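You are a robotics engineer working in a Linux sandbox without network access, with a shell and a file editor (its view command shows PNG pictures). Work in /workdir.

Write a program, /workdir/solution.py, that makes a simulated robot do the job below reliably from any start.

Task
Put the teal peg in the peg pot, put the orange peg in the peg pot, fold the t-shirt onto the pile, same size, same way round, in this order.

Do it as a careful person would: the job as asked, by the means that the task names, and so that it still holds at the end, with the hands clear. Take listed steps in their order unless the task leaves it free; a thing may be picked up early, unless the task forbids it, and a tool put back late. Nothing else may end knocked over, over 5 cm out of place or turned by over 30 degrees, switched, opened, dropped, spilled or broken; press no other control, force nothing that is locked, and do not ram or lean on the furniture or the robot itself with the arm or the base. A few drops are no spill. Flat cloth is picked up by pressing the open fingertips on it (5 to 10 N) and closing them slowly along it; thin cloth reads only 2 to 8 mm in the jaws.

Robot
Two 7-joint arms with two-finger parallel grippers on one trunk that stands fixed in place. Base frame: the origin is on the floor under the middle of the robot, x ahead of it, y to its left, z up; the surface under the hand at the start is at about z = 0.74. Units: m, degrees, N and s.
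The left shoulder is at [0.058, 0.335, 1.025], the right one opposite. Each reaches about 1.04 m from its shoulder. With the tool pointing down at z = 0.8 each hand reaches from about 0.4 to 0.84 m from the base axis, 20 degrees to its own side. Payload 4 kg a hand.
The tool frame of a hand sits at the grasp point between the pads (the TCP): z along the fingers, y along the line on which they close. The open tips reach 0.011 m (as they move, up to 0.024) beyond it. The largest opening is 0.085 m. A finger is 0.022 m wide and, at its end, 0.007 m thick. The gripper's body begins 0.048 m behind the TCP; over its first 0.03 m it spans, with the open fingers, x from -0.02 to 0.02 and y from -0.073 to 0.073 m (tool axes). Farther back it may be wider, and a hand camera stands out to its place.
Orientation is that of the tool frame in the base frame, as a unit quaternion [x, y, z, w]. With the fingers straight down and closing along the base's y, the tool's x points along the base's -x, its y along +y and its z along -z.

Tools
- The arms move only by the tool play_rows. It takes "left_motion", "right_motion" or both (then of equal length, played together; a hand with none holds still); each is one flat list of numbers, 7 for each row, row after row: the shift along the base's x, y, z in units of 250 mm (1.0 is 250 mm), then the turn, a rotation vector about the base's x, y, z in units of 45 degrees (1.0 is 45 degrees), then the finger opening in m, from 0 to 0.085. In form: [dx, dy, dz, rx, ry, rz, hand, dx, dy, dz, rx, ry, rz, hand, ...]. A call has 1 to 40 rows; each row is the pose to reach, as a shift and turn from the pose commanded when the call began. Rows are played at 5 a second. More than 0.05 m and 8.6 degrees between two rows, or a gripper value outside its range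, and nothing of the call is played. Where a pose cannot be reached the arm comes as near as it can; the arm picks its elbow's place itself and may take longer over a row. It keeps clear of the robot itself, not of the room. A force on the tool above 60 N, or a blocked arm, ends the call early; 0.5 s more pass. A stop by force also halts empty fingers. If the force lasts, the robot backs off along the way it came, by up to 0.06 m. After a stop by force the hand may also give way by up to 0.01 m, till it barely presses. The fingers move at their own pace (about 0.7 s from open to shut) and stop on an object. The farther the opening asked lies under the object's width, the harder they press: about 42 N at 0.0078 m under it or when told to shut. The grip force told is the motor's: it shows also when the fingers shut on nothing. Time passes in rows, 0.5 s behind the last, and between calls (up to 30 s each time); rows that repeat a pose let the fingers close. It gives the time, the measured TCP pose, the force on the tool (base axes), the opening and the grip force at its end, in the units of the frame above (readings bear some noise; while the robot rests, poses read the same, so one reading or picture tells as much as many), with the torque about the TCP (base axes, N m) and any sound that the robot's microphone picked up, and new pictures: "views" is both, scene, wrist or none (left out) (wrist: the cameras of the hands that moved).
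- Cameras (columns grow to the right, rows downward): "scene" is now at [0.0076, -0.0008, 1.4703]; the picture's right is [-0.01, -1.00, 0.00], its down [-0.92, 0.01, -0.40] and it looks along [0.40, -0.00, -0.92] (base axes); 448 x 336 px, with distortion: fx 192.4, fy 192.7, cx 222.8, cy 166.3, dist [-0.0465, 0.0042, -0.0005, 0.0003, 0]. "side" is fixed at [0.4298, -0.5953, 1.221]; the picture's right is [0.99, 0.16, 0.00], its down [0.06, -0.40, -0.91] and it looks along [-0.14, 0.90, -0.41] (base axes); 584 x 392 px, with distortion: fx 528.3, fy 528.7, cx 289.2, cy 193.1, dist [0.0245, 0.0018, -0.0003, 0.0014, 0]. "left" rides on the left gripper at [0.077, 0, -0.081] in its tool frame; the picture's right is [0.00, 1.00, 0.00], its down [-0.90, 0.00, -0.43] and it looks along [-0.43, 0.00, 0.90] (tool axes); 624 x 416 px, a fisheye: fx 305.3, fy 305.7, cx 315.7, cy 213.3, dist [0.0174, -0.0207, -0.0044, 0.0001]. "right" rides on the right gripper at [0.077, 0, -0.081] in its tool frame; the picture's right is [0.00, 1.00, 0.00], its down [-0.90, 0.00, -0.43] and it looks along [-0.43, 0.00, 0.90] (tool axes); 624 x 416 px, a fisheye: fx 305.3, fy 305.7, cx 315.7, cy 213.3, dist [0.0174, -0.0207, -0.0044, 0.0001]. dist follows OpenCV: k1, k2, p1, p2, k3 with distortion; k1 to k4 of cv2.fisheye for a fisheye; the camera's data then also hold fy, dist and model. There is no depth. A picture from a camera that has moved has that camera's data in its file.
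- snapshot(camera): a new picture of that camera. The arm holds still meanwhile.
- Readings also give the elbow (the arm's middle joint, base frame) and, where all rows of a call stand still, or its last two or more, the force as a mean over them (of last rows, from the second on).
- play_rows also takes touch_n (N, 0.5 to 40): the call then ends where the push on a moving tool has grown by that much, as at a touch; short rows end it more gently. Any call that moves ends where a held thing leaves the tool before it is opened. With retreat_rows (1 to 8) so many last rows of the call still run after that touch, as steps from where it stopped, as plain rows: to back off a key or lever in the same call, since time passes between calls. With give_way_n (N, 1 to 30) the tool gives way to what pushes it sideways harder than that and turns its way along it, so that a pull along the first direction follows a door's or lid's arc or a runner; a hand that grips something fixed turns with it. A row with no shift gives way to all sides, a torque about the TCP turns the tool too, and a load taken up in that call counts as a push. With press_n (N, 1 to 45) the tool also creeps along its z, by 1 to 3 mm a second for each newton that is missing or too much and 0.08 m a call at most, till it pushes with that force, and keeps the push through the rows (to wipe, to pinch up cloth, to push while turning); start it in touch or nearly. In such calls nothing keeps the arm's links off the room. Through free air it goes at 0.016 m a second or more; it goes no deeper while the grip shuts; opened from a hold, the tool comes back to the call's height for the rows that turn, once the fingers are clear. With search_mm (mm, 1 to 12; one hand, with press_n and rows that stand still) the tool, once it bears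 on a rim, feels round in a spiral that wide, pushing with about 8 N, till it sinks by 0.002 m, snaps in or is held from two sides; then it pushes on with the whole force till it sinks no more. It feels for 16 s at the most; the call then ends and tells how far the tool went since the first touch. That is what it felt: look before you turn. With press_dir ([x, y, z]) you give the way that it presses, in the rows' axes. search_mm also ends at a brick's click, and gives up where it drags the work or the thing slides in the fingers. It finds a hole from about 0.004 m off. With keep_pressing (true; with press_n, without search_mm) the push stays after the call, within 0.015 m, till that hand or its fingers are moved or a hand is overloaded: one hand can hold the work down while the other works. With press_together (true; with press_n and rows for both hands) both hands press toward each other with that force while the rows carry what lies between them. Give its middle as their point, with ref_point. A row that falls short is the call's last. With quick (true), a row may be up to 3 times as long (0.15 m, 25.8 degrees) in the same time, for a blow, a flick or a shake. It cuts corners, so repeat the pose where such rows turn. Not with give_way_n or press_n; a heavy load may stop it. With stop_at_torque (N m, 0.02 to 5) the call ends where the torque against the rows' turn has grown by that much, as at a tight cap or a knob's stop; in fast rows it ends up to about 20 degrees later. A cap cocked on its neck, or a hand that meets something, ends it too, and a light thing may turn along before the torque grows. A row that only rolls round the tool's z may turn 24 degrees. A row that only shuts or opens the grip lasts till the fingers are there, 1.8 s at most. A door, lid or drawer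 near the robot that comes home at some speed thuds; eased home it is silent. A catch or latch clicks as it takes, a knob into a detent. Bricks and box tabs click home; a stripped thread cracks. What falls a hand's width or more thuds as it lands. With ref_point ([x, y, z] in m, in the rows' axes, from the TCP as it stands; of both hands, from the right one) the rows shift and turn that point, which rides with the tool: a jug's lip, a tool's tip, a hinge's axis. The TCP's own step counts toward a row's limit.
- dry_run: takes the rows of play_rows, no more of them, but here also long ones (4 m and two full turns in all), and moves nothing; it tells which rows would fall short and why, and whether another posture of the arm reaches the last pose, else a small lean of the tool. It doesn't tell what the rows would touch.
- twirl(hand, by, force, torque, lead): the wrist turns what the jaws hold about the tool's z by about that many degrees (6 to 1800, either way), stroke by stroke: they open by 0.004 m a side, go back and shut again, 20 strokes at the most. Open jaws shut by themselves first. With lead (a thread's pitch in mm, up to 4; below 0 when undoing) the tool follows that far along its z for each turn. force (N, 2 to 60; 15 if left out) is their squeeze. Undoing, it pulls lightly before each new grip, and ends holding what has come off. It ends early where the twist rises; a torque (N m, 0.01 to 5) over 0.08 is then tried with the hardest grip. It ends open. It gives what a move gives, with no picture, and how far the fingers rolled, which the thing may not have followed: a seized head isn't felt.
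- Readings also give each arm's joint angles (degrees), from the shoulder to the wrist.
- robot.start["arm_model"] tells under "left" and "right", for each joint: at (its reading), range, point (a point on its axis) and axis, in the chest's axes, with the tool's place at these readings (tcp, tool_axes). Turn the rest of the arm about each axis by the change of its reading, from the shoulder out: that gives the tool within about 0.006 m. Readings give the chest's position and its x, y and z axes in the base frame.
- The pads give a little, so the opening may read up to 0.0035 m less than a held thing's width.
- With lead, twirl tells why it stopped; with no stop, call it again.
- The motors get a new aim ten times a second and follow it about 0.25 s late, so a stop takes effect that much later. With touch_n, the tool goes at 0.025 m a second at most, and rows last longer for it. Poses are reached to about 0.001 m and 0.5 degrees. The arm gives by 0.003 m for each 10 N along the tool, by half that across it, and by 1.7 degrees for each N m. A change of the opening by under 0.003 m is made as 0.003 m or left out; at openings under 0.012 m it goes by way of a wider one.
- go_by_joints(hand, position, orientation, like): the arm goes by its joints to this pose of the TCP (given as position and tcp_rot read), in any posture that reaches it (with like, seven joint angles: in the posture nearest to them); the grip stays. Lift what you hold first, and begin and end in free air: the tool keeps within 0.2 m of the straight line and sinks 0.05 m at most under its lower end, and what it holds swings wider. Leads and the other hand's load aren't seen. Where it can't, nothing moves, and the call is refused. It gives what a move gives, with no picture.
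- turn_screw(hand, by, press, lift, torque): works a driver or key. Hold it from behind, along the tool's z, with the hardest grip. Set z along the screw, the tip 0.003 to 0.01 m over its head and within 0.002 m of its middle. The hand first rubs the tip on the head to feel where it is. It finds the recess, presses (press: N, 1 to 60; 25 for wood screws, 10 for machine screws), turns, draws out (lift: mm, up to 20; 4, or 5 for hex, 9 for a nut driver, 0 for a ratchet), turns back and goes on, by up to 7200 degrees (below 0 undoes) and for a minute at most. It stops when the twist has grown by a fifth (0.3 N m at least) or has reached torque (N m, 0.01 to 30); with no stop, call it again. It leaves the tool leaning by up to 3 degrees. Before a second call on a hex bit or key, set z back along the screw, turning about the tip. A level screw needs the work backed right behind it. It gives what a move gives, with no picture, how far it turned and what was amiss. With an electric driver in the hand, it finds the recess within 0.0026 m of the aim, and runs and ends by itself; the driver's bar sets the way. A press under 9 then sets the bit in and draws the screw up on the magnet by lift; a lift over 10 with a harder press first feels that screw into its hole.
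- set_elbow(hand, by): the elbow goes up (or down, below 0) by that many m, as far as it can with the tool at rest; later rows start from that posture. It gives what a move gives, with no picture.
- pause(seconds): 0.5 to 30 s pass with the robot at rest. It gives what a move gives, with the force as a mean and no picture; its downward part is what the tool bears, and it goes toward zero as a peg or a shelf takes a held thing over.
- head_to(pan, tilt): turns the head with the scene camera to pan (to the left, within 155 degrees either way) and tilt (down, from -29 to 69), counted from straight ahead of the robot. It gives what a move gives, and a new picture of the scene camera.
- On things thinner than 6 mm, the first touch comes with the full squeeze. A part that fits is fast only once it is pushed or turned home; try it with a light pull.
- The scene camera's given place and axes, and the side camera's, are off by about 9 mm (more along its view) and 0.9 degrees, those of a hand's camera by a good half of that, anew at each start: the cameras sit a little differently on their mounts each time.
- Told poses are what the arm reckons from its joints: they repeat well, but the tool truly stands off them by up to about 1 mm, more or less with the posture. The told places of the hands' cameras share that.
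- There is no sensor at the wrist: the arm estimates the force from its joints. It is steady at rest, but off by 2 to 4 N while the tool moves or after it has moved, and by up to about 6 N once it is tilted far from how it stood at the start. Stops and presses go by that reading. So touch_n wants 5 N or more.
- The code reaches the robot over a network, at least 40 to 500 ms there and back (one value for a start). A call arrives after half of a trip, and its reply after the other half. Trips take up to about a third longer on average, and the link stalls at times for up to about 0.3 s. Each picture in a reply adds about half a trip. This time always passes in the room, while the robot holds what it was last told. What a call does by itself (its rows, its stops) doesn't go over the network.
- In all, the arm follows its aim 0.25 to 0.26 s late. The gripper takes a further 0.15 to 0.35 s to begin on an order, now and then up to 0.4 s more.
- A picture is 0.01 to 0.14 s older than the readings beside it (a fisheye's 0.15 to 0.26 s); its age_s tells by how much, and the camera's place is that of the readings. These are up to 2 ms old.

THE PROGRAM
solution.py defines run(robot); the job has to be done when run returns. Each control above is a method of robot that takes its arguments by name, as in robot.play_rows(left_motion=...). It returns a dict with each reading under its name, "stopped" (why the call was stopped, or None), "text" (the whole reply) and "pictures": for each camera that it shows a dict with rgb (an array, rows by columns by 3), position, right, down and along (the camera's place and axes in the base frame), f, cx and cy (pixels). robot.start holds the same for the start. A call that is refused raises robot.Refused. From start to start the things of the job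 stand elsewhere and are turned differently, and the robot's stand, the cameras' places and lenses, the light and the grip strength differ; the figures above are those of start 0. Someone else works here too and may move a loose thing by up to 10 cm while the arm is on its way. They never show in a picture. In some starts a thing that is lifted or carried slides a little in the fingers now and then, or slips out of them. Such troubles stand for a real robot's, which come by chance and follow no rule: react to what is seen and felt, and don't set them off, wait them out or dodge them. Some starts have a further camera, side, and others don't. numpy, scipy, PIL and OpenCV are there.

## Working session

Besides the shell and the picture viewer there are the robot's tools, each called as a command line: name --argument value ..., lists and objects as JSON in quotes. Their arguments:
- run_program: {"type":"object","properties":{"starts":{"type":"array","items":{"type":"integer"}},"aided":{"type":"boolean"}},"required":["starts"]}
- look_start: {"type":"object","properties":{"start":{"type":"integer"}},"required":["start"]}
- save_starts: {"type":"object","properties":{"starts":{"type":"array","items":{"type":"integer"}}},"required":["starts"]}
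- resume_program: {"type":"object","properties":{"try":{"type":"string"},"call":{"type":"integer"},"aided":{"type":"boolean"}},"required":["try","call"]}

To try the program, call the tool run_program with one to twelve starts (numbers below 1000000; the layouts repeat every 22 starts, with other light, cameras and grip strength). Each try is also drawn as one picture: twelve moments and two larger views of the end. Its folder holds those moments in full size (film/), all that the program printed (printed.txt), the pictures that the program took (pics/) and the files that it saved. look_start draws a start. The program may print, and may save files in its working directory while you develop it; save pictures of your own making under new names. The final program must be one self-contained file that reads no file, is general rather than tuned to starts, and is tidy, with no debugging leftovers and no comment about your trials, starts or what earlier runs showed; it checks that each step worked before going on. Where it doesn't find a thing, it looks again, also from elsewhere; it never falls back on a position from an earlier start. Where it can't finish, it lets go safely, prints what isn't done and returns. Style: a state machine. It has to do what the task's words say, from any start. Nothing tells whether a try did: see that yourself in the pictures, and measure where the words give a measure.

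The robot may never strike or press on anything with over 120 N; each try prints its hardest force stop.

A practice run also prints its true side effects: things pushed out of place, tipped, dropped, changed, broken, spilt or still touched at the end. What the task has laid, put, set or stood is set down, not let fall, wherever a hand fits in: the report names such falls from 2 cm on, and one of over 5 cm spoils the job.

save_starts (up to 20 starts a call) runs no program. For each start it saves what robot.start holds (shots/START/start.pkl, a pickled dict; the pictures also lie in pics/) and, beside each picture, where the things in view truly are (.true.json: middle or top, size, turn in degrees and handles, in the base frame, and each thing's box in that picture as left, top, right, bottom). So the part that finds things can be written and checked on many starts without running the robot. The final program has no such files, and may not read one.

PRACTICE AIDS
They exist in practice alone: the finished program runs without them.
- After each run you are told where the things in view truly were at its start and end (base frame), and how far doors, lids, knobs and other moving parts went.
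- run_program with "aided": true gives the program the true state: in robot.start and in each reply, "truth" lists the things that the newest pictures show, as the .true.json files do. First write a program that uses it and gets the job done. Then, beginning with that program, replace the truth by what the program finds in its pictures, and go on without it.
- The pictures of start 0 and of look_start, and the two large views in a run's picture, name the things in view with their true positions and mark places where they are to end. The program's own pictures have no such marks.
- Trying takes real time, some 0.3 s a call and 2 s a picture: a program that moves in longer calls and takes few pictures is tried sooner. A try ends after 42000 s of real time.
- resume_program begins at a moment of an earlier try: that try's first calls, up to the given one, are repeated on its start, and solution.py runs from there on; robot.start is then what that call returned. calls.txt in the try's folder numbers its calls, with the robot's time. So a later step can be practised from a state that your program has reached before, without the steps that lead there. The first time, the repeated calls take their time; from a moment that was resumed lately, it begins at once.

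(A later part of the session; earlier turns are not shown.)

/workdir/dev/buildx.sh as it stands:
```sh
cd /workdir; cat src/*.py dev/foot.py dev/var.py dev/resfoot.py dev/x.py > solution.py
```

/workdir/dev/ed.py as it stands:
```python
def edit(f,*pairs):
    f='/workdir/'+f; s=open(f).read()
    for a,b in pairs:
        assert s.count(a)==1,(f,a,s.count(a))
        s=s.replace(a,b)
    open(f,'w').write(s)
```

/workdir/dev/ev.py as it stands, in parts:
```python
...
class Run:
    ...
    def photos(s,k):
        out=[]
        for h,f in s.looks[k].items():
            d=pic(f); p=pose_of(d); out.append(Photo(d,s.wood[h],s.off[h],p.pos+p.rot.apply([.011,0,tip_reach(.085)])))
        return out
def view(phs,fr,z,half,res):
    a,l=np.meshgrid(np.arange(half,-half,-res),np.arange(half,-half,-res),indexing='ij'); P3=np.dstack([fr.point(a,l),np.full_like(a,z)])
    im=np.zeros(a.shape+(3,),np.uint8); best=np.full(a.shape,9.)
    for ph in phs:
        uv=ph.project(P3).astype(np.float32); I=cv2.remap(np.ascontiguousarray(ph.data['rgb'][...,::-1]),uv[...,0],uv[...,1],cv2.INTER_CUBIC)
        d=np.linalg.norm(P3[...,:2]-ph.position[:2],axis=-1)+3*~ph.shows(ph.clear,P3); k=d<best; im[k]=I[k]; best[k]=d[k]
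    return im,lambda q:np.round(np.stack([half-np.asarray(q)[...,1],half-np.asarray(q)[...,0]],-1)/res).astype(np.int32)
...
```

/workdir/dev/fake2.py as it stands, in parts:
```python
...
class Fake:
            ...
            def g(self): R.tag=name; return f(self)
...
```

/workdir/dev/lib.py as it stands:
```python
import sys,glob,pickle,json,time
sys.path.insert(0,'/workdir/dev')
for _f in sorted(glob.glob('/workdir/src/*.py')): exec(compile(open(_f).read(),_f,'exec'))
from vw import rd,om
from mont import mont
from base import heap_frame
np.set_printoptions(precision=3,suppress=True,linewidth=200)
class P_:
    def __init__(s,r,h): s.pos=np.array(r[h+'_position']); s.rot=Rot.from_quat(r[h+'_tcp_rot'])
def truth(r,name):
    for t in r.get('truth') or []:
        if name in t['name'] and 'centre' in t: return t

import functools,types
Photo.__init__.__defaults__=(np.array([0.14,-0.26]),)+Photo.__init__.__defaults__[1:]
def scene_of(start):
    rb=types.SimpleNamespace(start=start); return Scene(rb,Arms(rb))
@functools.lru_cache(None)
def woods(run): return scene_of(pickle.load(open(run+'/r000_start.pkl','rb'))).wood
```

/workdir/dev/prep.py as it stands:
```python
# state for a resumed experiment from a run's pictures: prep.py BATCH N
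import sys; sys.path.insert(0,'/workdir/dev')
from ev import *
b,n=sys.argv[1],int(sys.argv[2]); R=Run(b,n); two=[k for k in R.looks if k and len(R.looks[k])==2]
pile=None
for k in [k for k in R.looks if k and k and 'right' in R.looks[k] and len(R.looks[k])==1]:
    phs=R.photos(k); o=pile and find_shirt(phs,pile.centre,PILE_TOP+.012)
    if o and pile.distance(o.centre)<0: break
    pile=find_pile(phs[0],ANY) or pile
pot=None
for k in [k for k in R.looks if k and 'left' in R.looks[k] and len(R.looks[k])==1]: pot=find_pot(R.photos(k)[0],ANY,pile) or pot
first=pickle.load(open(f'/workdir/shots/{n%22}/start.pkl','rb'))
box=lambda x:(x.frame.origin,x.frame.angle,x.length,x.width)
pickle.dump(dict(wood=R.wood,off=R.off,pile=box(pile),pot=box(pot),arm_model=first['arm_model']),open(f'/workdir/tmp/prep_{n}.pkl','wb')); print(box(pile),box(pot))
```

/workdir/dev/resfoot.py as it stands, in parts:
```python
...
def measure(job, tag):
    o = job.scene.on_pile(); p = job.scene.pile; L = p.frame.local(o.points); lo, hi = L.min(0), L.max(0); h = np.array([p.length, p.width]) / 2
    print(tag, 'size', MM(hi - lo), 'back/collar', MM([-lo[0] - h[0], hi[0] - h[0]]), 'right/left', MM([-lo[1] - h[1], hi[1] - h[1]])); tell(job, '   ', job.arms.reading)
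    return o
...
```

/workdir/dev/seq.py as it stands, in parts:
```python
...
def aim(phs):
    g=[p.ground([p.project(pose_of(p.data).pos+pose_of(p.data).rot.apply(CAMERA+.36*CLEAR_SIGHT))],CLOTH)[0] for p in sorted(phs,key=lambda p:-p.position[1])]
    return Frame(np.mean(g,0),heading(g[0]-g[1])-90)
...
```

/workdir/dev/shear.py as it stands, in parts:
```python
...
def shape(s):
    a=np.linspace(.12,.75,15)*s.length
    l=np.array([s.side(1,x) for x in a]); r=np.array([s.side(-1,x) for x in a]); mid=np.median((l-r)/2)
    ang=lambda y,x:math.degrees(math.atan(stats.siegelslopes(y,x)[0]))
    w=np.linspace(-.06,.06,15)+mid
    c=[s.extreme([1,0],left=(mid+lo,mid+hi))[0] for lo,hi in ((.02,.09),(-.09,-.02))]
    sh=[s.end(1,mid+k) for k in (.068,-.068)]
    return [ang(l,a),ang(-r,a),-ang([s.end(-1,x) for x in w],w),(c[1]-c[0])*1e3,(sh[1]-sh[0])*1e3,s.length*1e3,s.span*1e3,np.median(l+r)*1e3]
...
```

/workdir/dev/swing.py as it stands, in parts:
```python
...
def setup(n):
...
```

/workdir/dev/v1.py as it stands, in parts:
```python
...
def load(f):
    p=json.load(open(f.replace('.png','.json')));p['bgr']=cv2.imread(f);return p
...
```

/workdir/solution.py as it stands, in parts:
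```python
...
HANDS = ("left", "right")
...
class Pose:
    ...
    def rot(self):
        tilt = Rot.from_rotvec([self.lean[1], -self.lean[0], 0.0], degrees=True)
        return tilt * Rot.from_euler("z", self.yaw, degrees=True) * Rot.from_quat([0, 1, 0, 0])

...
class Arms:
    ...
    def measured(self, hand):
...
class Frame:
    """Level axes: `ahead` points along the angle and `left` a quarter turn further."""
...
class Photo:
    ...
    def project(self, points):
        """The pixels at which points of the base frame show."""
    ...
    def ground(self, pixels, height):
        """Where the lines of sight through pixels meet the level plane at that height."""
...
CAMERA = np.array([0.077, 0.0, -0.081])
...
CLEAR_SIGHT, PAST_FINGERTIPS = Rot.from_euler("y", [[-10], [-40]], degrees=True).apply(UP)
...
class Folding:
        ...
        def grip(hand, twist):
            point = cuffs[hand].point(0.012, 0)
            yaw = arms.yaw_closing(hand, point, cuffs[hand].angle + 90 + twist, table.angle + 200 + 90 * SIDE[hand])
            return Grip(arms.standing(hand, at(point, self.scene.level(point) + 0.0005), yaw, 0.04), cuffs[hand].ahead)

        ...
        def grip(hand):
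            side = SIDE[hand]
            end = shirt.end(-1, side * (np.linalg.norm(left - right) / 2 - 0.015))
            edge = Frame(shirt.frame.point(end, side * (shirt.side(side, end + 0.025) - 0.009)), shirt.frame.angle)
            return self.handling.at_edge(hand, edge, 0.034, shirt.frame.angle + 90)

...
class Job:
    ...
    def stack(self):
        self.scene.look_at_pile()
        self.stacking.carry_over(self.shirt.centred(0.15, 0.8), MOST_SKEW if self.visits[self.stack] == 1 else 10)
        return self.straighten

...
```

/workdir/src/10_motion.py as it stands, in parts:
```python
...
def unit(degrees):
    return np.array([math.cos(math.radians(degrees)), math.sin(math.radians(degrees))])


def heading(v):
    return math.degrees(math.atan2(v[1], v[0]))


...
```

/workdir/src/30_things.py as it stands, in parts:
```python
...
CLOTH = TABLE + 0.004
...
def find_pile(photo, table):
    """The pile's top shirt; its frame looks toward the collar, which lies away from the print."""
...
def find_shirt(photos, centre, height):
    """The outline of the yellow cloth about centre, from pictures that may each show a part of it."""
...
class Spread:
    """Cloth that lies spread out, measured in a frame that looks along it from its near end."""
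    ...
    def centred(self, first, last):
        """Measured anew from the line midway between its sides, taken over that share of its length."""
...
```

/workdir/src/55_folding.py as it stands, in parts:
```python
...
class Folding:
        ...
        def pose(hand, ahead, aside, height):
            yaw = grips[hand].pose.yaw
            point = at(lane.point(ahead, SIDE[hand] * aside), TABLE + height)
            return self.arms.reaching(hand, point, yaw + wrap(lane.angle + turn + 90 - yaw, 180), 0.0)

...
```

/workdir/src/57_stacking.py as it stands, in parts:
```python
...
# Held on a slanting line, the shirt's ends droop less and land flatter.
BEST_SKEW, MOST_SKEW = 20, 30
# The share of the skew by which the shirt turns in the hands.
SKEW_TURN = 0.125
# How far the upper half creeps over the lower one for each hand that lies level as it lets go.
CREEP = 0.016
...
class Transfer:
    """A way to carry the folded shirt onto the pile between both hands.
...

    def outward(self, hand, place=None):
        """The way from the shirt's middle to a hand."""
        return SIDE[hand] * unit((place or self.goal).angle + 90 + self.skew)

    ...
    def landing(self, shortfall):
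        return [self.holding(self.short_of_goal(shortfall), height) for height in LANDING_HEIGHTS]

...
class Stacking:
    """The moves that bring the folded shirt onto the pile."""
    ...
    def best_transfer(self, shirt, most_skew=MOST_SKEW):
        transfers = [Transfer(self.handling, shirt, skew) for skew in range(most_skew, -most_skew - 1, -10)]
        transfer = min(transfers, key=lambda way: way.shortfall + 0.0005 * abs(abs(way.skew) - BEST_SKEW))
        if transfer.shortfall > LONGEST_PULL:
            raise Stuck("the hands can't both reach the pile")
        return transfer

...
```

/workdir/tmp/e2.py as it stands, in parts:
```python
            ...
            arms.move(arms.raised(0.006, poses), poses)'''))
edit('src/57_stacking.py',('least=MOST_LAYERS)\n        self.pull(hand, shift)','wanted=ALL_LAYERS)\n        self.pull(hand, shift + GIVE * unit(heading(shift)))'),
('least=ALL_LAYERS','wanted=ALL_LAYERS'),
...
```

View /workdir/tmp/a.png

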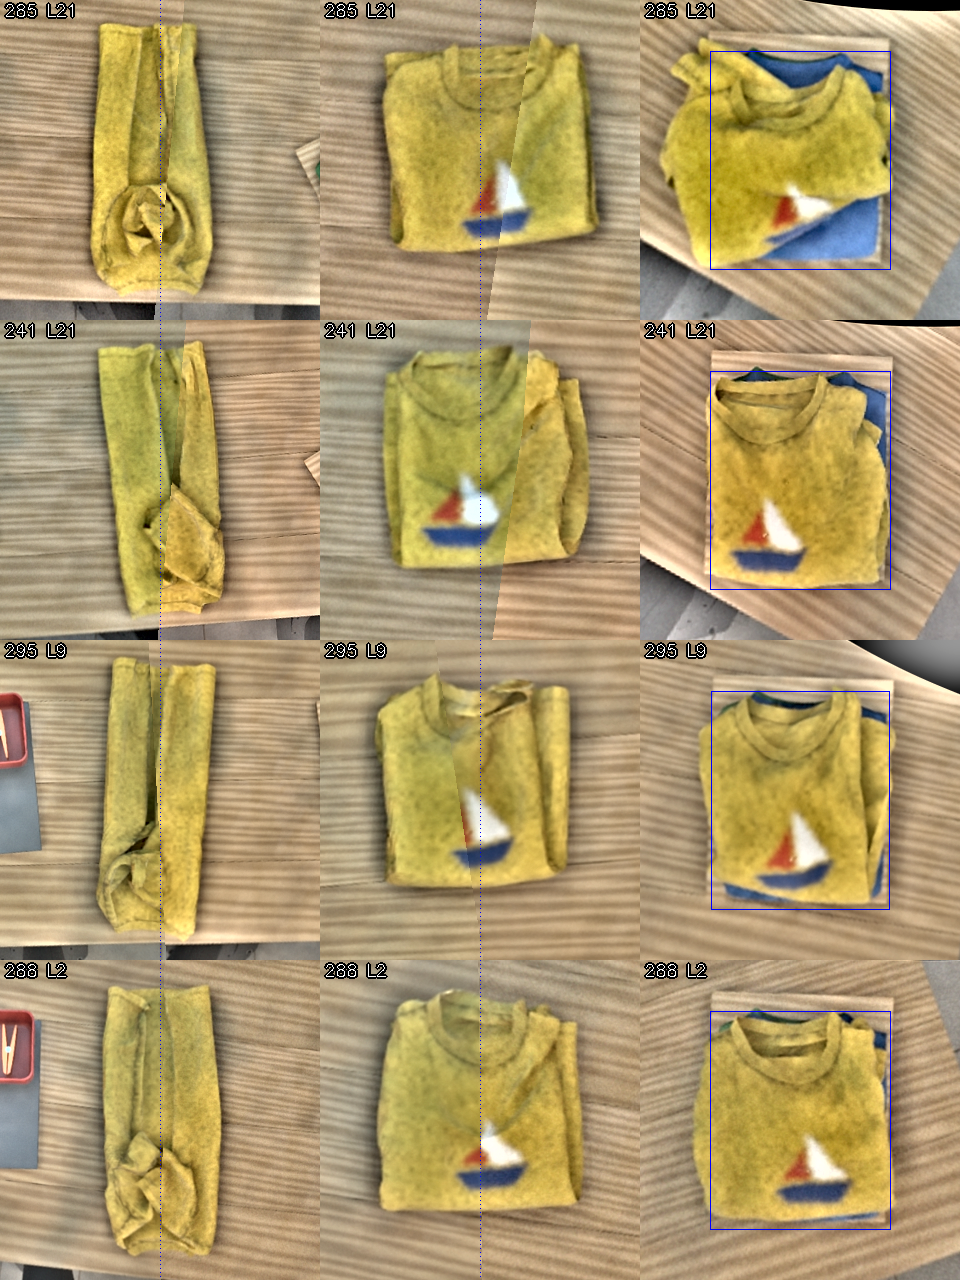

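```bash
cd /workdir && python - <<'E'
import cv2
a=cv2.imread('runs/037_start285/film/10_288s.png'); print(a.shape)
h,w=a.shape[:2]; c=a[int(.2*h):int(.8*h),int(.4*w):int(.98*w)]
cv2.imwrite('tmp/a.png',cv2.resize(c,None,fx=1000/c.shape[1],fy=1000/c.shape[1],interpolation=cv2.INTER_CUBIC))
E
cat > dev/skews.py <<'E'
# the transfer's options on the real folded shirts
import sys; sys.path.insert(0,'/workdir/dev')
from swing import *
def one(key):
    R=Run(*key); two=[k for k in R.looks if k and len(R.looks[k])==2]; ph=R.photos(two[-1]); fr=aim(ph)
    s=Spread(find_shirt(ph,fr.origin,CLOTH),fr).centred(.15,.8); F,arms,fo=setup(key[1]); sc=fo.scene
    for k in [k for k in R.looks if k>two[-1] and 'right' in R.looks[k]][:1]: sc.pile=find_pile(R.photos(k)[0],ANY) or sc.pile
    out=f'{key[1]} L{key[1]%22:2d} best {Stacking(fo.handling).best_transfer(s).skew:3d} '
    for skew in (30,20,0,-20,-30):
        t=Transfer(fo.handling,s,skew)
        if t.grips and t.shortfall<1: out+=f'| {skew}: short {t.shortfall*1000:.0f} grip '+'/'.join(f'{abs(g.pose.lean@unit(heading(g.inward)+90)):.0f}' for g in t.grips.values())+' land '+'/'.join(f'{np.linalg.norm(p.lean):.0f}' for p in t.landing(t.shortfall)[-1].values())+' '
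    return out
if __name__=='__main__':
    keys=[(d[:3],int(d[9:])) for d in sorted(os.listdir('/workdir/runs')) if d[3:9]=='_start' and (d[:3] in('034','037') or d[9:] in('241','255','461','417'))]
    with Pool(2) as p:
        for l in p.map(one,keys): print(l)
E
python dev/skews.py
```

```text
(400, 640, 3)
417 L21 best  20 | 30: short 0 grip 0/34 land 35/34 | 20: short 0 grip 0/28 land 35/35 | 0: short 0 grip 0/24 land 35/35 | -20: short 0 grip 6/24 land 35/35 | -30: short 0 grip 12/26 land 35/35 
461 L21 best  20 | 30: short 0 grip 0/32 land 35/34 | 20: short 0 grip 0/26 land 35/35 | 0: short 0 grip 0/22 land 35/35 | -20: short 0 grip 4/20 land 35/35 | -30: short 0 grip 10/18 land 35/35 
241 L21 best  20 | 30: short 0 grip 0/34 land 35/33 | 20: short 0 grip 0/28 land 35/35 | 0: short 0 grip 0/22 land 35/35 | -20: short 0 grip 8/20 land 35/35 | -30: short 0 grip 16/20 land 35/35 
255 L13 best  20 | 30: short 0 grip 0/2 land 35/29 | 20: short 0 grip 0/0 land 37/32 | 0: short 0 grip 4/0 land 41/35 | -20: short 0 grip 12/0 land 48/35 | -30: short 0 grip 18/0 land 52/35 
257 L15 best  20 | 30: short 4 grip 0/14 land 71/7 | 20: short 8 grip 0/4 land 68/12 | 0: short 4 grip 0/0 land 69/21 | -20: short 8 grip 4/0 land 70/28 | -30: short 16 grip 8/0 land 68/31 
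258 L16 best  20 | 30: short 0 grip 0/0 land 41/27 | 20: short 0 grip 0/0 land 45/31 | 0: short 0 grip 8/0 land 53/35 | -20: short 0 grip 16/0 land 61/35 | -30: short 0 grip 22/0 land 65/35 
259 L17 best  20 | 30: short 8 grip 0/16 land 71/14 | 20: short 12 grip 6/8 land 71/18 | 0: short 28 grip 12/0 land 70/27 | -20: short 52 grip 18/0 land 71/33 | -30: short 76 grip 24/0 land 71/35 
260 L18 best  20 | 30: short 0 grip 0/0 land 35/35 | 20: short 0 grip 0/0 land 39/35 | 0: short 0 grip 2/0 land 47/35 | -20: short 0 grip 10/0 land 56/35 | -30: short 0 grip 14/0 land 59/35 
261 L19 best  20 | 30: short 0 grip 0/0 land 52/33 | 20: short 0 grip 0/0 land 57/35 | 0: short 4 grip 0/0 land 70/35 | -20: short 84 grip 2/0 land 71/35 
262 L20 best  30 | 30: short 24 grip 0/14 land 69/30 | 20: short 52 grip 2/8 land 71/33 | 0: short 144 grip 10/0 land 72/35 
263 L21 best  20 | 30: short 0 grip 0/40 land 35/34 | 20: short 0 grip 0/32 land 35/35 | 0: short 0 grip 0/24 land 35/35 | -20: short 0 grip 2/18 land 35/35 | -30: short 0 grip 8/18 land 35/35 
264 L 0 best  20 | 30: short 0 grip 0/4 land 35/35 | 20: short 0 grip 0/0 land 35/35 | 0: short 0 grip 0/0 land 35/35 | -20: short 0 grip 0/0 land 35/35 | -30: short 0 grip 0/0 land 35/35 
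265 L 1 best  20 | 30: short 0 grip 0/0 land 35/32 | 20: short 0 grip 0/0 land 35/35 | 0: short 0 grip 0/0 land 42/35 | -20: short 0 grip 0/0 land 50/35 | -30: short 0 grip 6/0 land 53/35 
266 L 2 best  20 | 30: short 0 grip 0/0 land 46/35 | 20: short 0 grip 0/0 land 53/35 | 0: short 0 grip 0/0 land 63/35 | -20: short 20 grip 2/0 land 71/35 | -30: short 108 grip 6/0 land 72/35 
275 L11 best  30 | 30: short 32 grip 0/0 land 69/31 | 20: short 56 grip 0/0 land 72/35 | 0: short 144 grip 2/0 land 72/35 
276 L12 best  30 | 30: short 44 grip 10/32 land 71/26 | 20: short 60 grip 12/24 land 68/29 | 0: short 100 grip 18/10 land 71/34 
285 L21 best  20 | 30: short 0 grip 0/38 land 35/33 | 20: short 0 grip 0/30 land 35/35 | 0: short 0 grip 0/24 land 35/35 | -20: short 0 grip 4/22 land 35/35 | -30: short 0 grip 12/20 land 35/35 
286 L 0 best  20 | 30: short 0 grip 0/0 land 35/35 | 20: short 0 grip 0/0 land 35/35 | 0: short 0 grip 0/0 land 35/35 | -20: short 0 grip 0/0 land 35/35 | -30: short 0 grip 6/0 land 35/35 
287 L 1 best  20 | 30: short 0 grip 0/2 land 35/32 | 20: short 0 grip 0/0 land 35/35 | 0: short 0 grip 0/0 land 42/35 | -20: short 0 grip 0/0 land 48/35 | -30: short 0 grip 2/0 land 53/35 
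288 L 2 best  20 | 30: short 0 grip 0/4 land 46/35 | 20: short 0 grip 0/0 land 50/35 | 0: short 0 grip 0/0 land 61/35 | -20: short 12 grip 0/0 land 71/35 | -30: short 108 grip 2/0 land 72/35 
289 L 3 best  20 | 30: short 0 grip 0/0 land 43/35 | 20: short 0 grip 0/0 land 43/35 | 0: short 0 grip 6/0 land 49/35 | -20: short 0 grip 12/0 land 54/35 | -30: short 0 grip 16/0 land 58/35 
290 L 4 best  20 | 30: short 0 grip 0/2 land 45/26 | 20: short 0 grip 0/0 land 43/30 | 0: short 0 grip 0/0 land 45/35 | -20: short 0 grip 4/0 land 48/35 | -30: short 0 grip 8/0 land 51/35 
291 L 5 best  20 | 30: short 0 grip 0/6 land 35/35 | 20: short 0 grip 0/0 land 35/35 | 0: short 0 grip 0/0 land 35/35 | -20: short 0 grip 0/0 land 35/35 | -30: short 0 grip 0/0 land 35/35 
292 L 6 best  20 | 30: short 0 grip 0/8 land 37/35 | 20: short 0 grip 0/0 land 40/35 | 0: short 0 grip 0/0 land 50/35 | -20: short 0 grip 0/0 land 57/35 | -30: short 0 grip 0/0 land 62/35 
293 L 7 best  20 | 30: short 0 grip 0/2 land 57/35 | 20: short 0 grip 0/0 land 63/35 | 0: short 36 grip 0/0 land 71/35 
294 L 8 best  20 | 30: short 0 grip 0/2 land 41/35 | 20: short 0 grip 0/0 land 44/35 | 0: short 0 grip 0/0 land 55/35 | -20: short 0 grip 0/0 land 62/35 | -30: short 0 grip 4/0 land 67/35 
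295 L 9 best  20 | 30: short 0 grip 4/14 land 61/19 | 20: short 0 grip 10/6 land 67/23 | 0: short 12 grip 16/0 land 71/31 | -20: short 48 grip 20/0 land 71/35 | -30: short 80 grip 28/0 land 71/35 
296 L10 best  20 | 30: short 0 grip 0/12 land 52/17 | 20: short 0 grip 0/6 land 51/20 | 0: short 0 grip 6/0 land 51/28 | -20: short 0 grip 14/0 land 56/33 | -30: short 0 grip 20/0 land 57/35 
```

View /workdir/tmp/a.png

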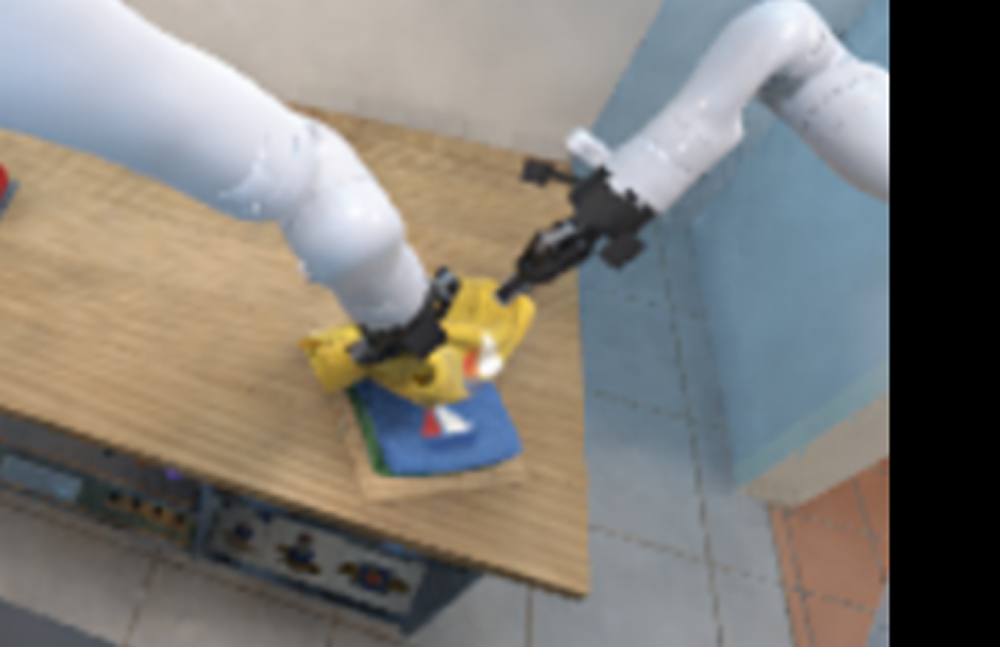

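```bash
cd /workdir && python - <<'E'
import sys; sys.path.insert(0,'dev')
from ed import edit
edit('src/57_stacking.py',
('''BEST_SKEW, MOST_SKEW = 20, 30
''','''BEST_SKEW, MOST_SKEW = 20, 30
# A hand that leans farther than this along an edge may miss the lower layers.
SAFE_TILT = 15
'''),
('''    def outward(self, hand, place=None):
''','''    def cost(self):
        """The shortfall, with a little more for each degree of poor skew and of tilt in the grips."""
        if self.grips is None:
            return math.inf
        tilt = max(abs(grip.pose.lean @ unit(heading(grip.inward) + 90)) for grip in self.grips.values())
        return self.shortfall + 0.0005 * (abs(abs(self.skew) - BEST_SKEW) + max(tilt - SAFE_TILT, 0))

    def outward(self, hand, place=None):
'''),
('''key=lambda way: way.shortfall + 0.0005 * abs(abs(way.skew) - BEST_SKEW))''','''key=Transfer.cost)'''))
E
python dev/skews.py | cut -c1-17 | tr '\n' ';'; python dev/prep.py 037 285; cat > dev/x.py <<'E'

def experiment(job):
    s = job.scene; phs = s.photos
    g = [p.ground([p.project(job.arms.measured(h).pos + job.arms.measured(h).rot.apply(CAMERA + .36 * CLEAR_SIGHT))], CLOTH)[0] for h, p in zip(HANDS, phs)]
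    fr = Frame(np.mean(g, 0), heading(g[0] - g[1]) - 90)
    job.shirt = Spread(find_shirt(phs, fr.origin, CLOTH), fr)
    job.stack(); measure(job, 'end')
E
sh dev/buildx.sh; python -c "import ast;ast.parse(open('solution.py').read())"
```

```text
417 L21 best -20 ;461 L21 best -20 ;241 L21 best -20 ;255 L13 best  20 ;257 L15 best  20 ;258 L16 best  20 ;259 L17 best  20 ;260 L18 best  20 ;261 L19 best  20 ;262 L20 best  30 ;263 L21 best -20 ;264 L 0 best  20 ;265 L 1 best  20 ;266 L 2 best  20 ;275 L11 best  30 ;276 L12 best  30 ;285 L21 best -20 ;286 L 0 best  20 ;287 L 1 best  20 ;288 L 2 best  20 ;289 L 3 best  20 ;290 L 4 best  20 ;291 L 5 best  20 ;292 L 6 best  20 ;293 L 7 best  20 ;294 L 8 best  20 ;295 L 9 best  20 ;296 L10 best  20 ;(array([ 0.562, -0.139]), 29.905820846557617, np.float64(0.21718044749702953), np.float64(0.1790233024170236)) (array([0.714, 0.613]), 97.31525707244873, np.float64(0.12090442134797427), np.float64(0.10084832738575533))
```

resume_program --try "037_start285" --call 90

```text
start 285: the program ran to its end; ended at 304 s after 11 calls; force stops 0; side effects: none; picture: runs/038_start285/film.png
truly, at the start (base frame, m): teal peg middle [0.519, 0.437, 0.748], turned -60.0 degrees; peg pot top [0.712, 0.611, 0.75], turned -83.0 degrees; orange peg middle [0.624, 0.519, 0.753], turned -47.0 degrees; yellow t-shirt middle [0.648, 0.234, 0.775], its own corners (two of the hem, then the upper outer ends) [[0.603, 0.224, 0.743], [0.644, 0.222, 0.741], [0.701, 0.167, 0.741], [0.618, 0.334, 0.741]], the middle of its top edge [0.7, 0.254, 0.746], 20% lying open; peg mat middle [0.647, 0.602, 0.743], turned -83.0 degrees; peg pot middle [0.712, 0.611, 0.766], turned -83.0 degrees; folded blue t-shirt middle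 [0.563, -0.138, 0.78], turned -61.0 degrees; folded green t-shirt middle [0.569, -0.133, 0.759], turned -64.0 degrees; clothes board middle [0.565, -0.131, 0.744], turned -62.0 degrees
truly, at the end (base frame, m): teal peg middle [0.712, 0.631, 0.758], turned -172.0 degrees; peg pot top [0.712, 0.611, 0.75], turned -83.0 degrees; orange peg middle [0.715, 0.592, 0.758], turned 6.0 degrees; yellow t-shirt middle [0.553, -0.142, 0.808], its own corners (two of the hem, then the upper outer ends) [[0.603, -0.059, 0.792], [0.643, -0.135, 0.792], [0.54, -0.161, 0.798], [0.566, -0.129, 0.812]], the middle of its top edge [0.641, -0.098, 0.792], 25% lying open; folded blue t-shirt middle [0.563, -0.138, 0.78], turned -61.0 degrees; folded green t-shirt middle [0.569, -0.133, 0.759], turned -64.0 degrees; clothes board middle [0.565, -0.131, 0.744], turned -62.0 degrees; peg mat middle [0.647, 0.602, 0.743], turned -83.0 degrees
end size [209, 207] back/collar [-1, -6] right/left [13, 15]
    w 85 85
```

```bash
cd /workdir && cut -c1-230 runs/038_start285/log.txt; ls runs/038_start285/pics | grep png; python - <<'E'
import sys; sys.path.insert(0,'dev')
from ev import *
R=Run('037',285); P=pickle.load(open('tmp/prep_285.pkl','rb')); fr=Frame(*P['pile'][:2]); h=np.array(P['pile'][2:])/2
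f=sorted(glob.glob('runs/038_start285/pics/*_right.png'))[-1]; R.looks[999]={'right':f}
im,px=view(R.photos(999),fr,.803,.16,.0006); cv2.polylines(im,[px(np.array([[1,1],[1,-1],[-1,-1],[-1,1]])*h)],True,(255,0,0),1); cv2.imwrite('tmp/a.png',im)
E
```

```text
== stack
1 [+3276] stack rest<make_way_for play_rows n10 t272.4  | l [0.35, 0.519, 1.06] F[1.0, 1.5, -1.2] w0.0853 j[-72, 9, -45, 97, 6, 76, -6]
2 [+3285] stack look<close_in play_rows n17 t276.4  | r [0.549, -0.144, 1.064] F[1.5, -1.4, 1.1] w0.0853 j[0, 35, -42, 62, 23, 90, -15]
    search pile {'origin': [0.5627, -0.1375], 'angle': 29.5} 0.216 0.178
3 [+3296] stack pinch<pinch play_rows n13 t279.9  | l [0.746, 0.34, 0.794] F[0.3, -0.1, -0.8] w0.0503 j[-15, 72, -41, 37, 29, 78, -3] | r [0.728, 0.166, 0.797] F[1.1, -2.3, -1.0] w0.0496 j[34, 75, -24, 28, 35, 57, -54]
4 [+3314] stack pinch<pinch play_rows n2 t280.9  | l [0.746, 0.34, 0.766] F[0.6, 0.8, 2.7] w0.0507 j[-16, 74, -40, 38, 29, 75, -3] | r [0.728, 0.166, 0.769] F[1.5, -0.3, 2.7] w0.0496 j[34, 77, -23, 30, 35, 54, -54]
5 [+3420] stack pinch<pinch play_rows n10 t283.5  | l [0.747, 0.324, 0.768] F[-1.6, 3.6, 10.9] w0.0082 j[-19, 78, -46, 35, 23, 77, 3] | r [0.732, 0.185, 0.77] F[-0.4, -5.0, 8.1] w0.0085 j[28, 74, -29, 42, 35, 38, -55]
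    PINCH {'tag': 'stack', 'call': 3, 'hands': {'left': ([0.7454, 0.3364, 0.7415], 176.8, 0.05, 0.0082), 'right': ([0.7373, 0.1696, 0.7457], 176.8, 0.05, 0.0085)}}
    SHORT 0.0 -10 left
6 [+3674] stack carry<carry play_rows n21 t288.3  | l [0.54, -0.068, 0.93] F[0.6, 1.6, 0.0] w0.0071 j[4, 40, -41, 94, 10, 25, -59] | r [0.591, -0.202, 0.931] F[3.0, -0.1, -0.1] w0.0075 j[-29, 62, -64, 66, 17, 79, 0]
7 [+3756] stack carry<carry play_rows n7 t290.3  | l [0.539, -0.068, 0.821] F[0.7, 2.4, 3.0] w0.0071 j[7, 50, -35, 99, 12, 10, -57] | r [0.592, -0.202, 0.821] F[1.3, -3.6, 3.8] w0.0082 j[-29, 70, -59, 71, 22, 68, 3]
8 [+3844] stack release<carry_over play_rows n6 t292.8  | l [0.518, -0.012, 0.879] F[0.4, 1.9, -2.0] w0.0303 j[-4, 42, -42, 106, 10, 14, -54] | r [0.613, -0.258, 0.879] F[0.9, -1.8, -0.6] w0.0299 j[-31, 68, -62, 61, 21, 81, 6]
9 [+3859] stack rest<make_way_for play_rows n16 t297.4  | l [0.35, 0.519, 1.059] F[1.2, -0.4, 0.3] w0.0853 j[-78, 10, -52, 97, 8, 76, -8]
10 [+3871] stack unwind<rest go_by_joints n0 t301.3  | l [0.35, 0.52, 1.06] F[2.0, 0.4, -2.0] w0.0853 j[-37, 6, -4, 98, 1, 76, 0] | r [0.613, -0.258, 0.879] F[1.0, -2.9, 1.7] w0.0299 j[-31, 68, -62, 61, 21, 81, 6]
11 [+3880] stack look<on_pile play_rows n8 t303.5  | r [0.553, -0.141, 1.084] F[2.2, -2.3, 0.2] w0.0853 j[-2, 39, -54, 57, 31, 96, -20]
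119_left.png
119_right.png
122_right.png
133_right.png
```

View /workdir/tmp/a.png

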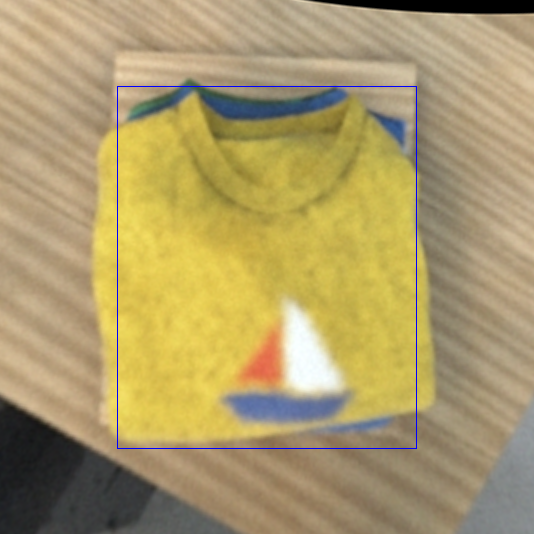

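```bash
cd /workdir && cat src/*.py > solution.py && awk 'length>120' solution.py; diff old/solution_036.py solution.py; grep -nE "open\(|pickle|imwrite|truth|/workdir" solution.py; python dev/fake2.py "range(22)" | cut -c1-150; cp solution.py old/solution_039.py; cp -r src old/src_039
```

```text
1265a1266,1267
> # A hand that leans farther than this along an edge may miss the lower layers.
> SAFE_TILT = 15
1306a1309,1315
>     def cost(self):
>         """The shortfall, with a little more for each degree of poor skew and of tilt in the grips."""
>         if self.grips is None:
>             return math.inf
>         tilt = max(abs(grip.pose.lean @ unit(heading(grip.inward) + 90)) for grip in self.grips.values())
>         return self.shortfall + 0.0005 * (abs(abs(self.skew) - BEST_SKEW) + max(tilt - SAFE_TILT, 0))
> 
1351c1360
<         transfer = min(transfers, key=lambda way: way.shortfall + 0.0005 * abs(abs(way.skew) - BEST_SKEW))
---
>         transfer = min(transfers, key=Transfer.cost)
0 stage 7 t 276 awake 86 calls 99 pics 26  | creep 0.0 short 0.0 skew 20
1 stage 7 t 272 awake 86 calls 98 pics 26  | creep 0.0 short 0.0 skew 20
2 stage 7 t 276 awake 86 calls 99 pics 26  | creep -1.7 short 0.0 skew 20
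3 stage 7 t 283 awake 86 calls 100 pics 26  | creep -2.0 short 0.0 skew 20
4 stage 7 t 277 awake 87 calls 98 pics 26  | creep -3.1 short 0.0 skew 20
5 stage 7 t 272 awake 86 calls 97 pics 26 put_teal_peg:pot=0.00461(c16 [0.55 0.27 0.77] [ 0.35 -0.52  1.06]) | creep 0.0 short 0.0 skew 20
6 stage 7 t 278 awake 86 calls 100 pics 26 put_orange_peg:lim=3.56(c22 [  38   33  -13  138   47   26 -171] [-38   6  -5  98   1  76   0]) | creep 0.0
7 stage 7 t 276 awake 86 calls 99 pics 26  | creep -2.3 short 0.0 skew 20
8 stage 7 t 277 awake 87 calls 99 pics 26  | creep -1.2 short 0.0 skew 20
9 stage 7 t 281 awake 86 calls 99 pics 26  | creep -7.8 short 0.0 skew 20
10 stage 7 t 278 awake 87 calls 98 pics 26  | creep -5.1 short 0.0 skew 20
11 stage 8 t 293 awake 93 calls 103 pics 26  | creep -3.6 short 0.044 skew 30
12 stage 8 t 290 awake 94 calls 100 pics 26  | creep -8.2 short 0.072 skew 30
13 stage 7 t 274 awake 86 calls 97 pics 26  | creep -0.4 short 0.0 skew 20
14 stage 0 t 75 awake 0 calls 32 pics 11  | Giving up: the right hand can't reach [0.82 0.35 0.74]
Not done: the t-shirt isn't folded neatly on the pile
15 stage 8 t 289 awake 93 calls 102 pics 26  | creep -11.7 short 0.02 skew 20
16 stage 7 t 274 awake 85 calls 97 pics 26  | creep -3.3 short 0.0 skew 20
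17 stage 7 t 285 awake 86 calls 99 pics 26  | creep -9.0 short 0.0 skew 20
18 stage 7 t 282 awake 87 calls 99 pics 26  | creep -0.4 short 0.0 skew 20
19 stage 7 t 276 awake 87 calls 99 pics 26  | creep -1.3 short 0.0 skew 20
20 stage 7 t 278 awake 87 calls 98 pics 26  | creep -3.0 short 0.0 skew 30
21 stage 7 t 285 awake 87 calls 98 pics 26  | creep 0.0 short 0.0 skew -20
```

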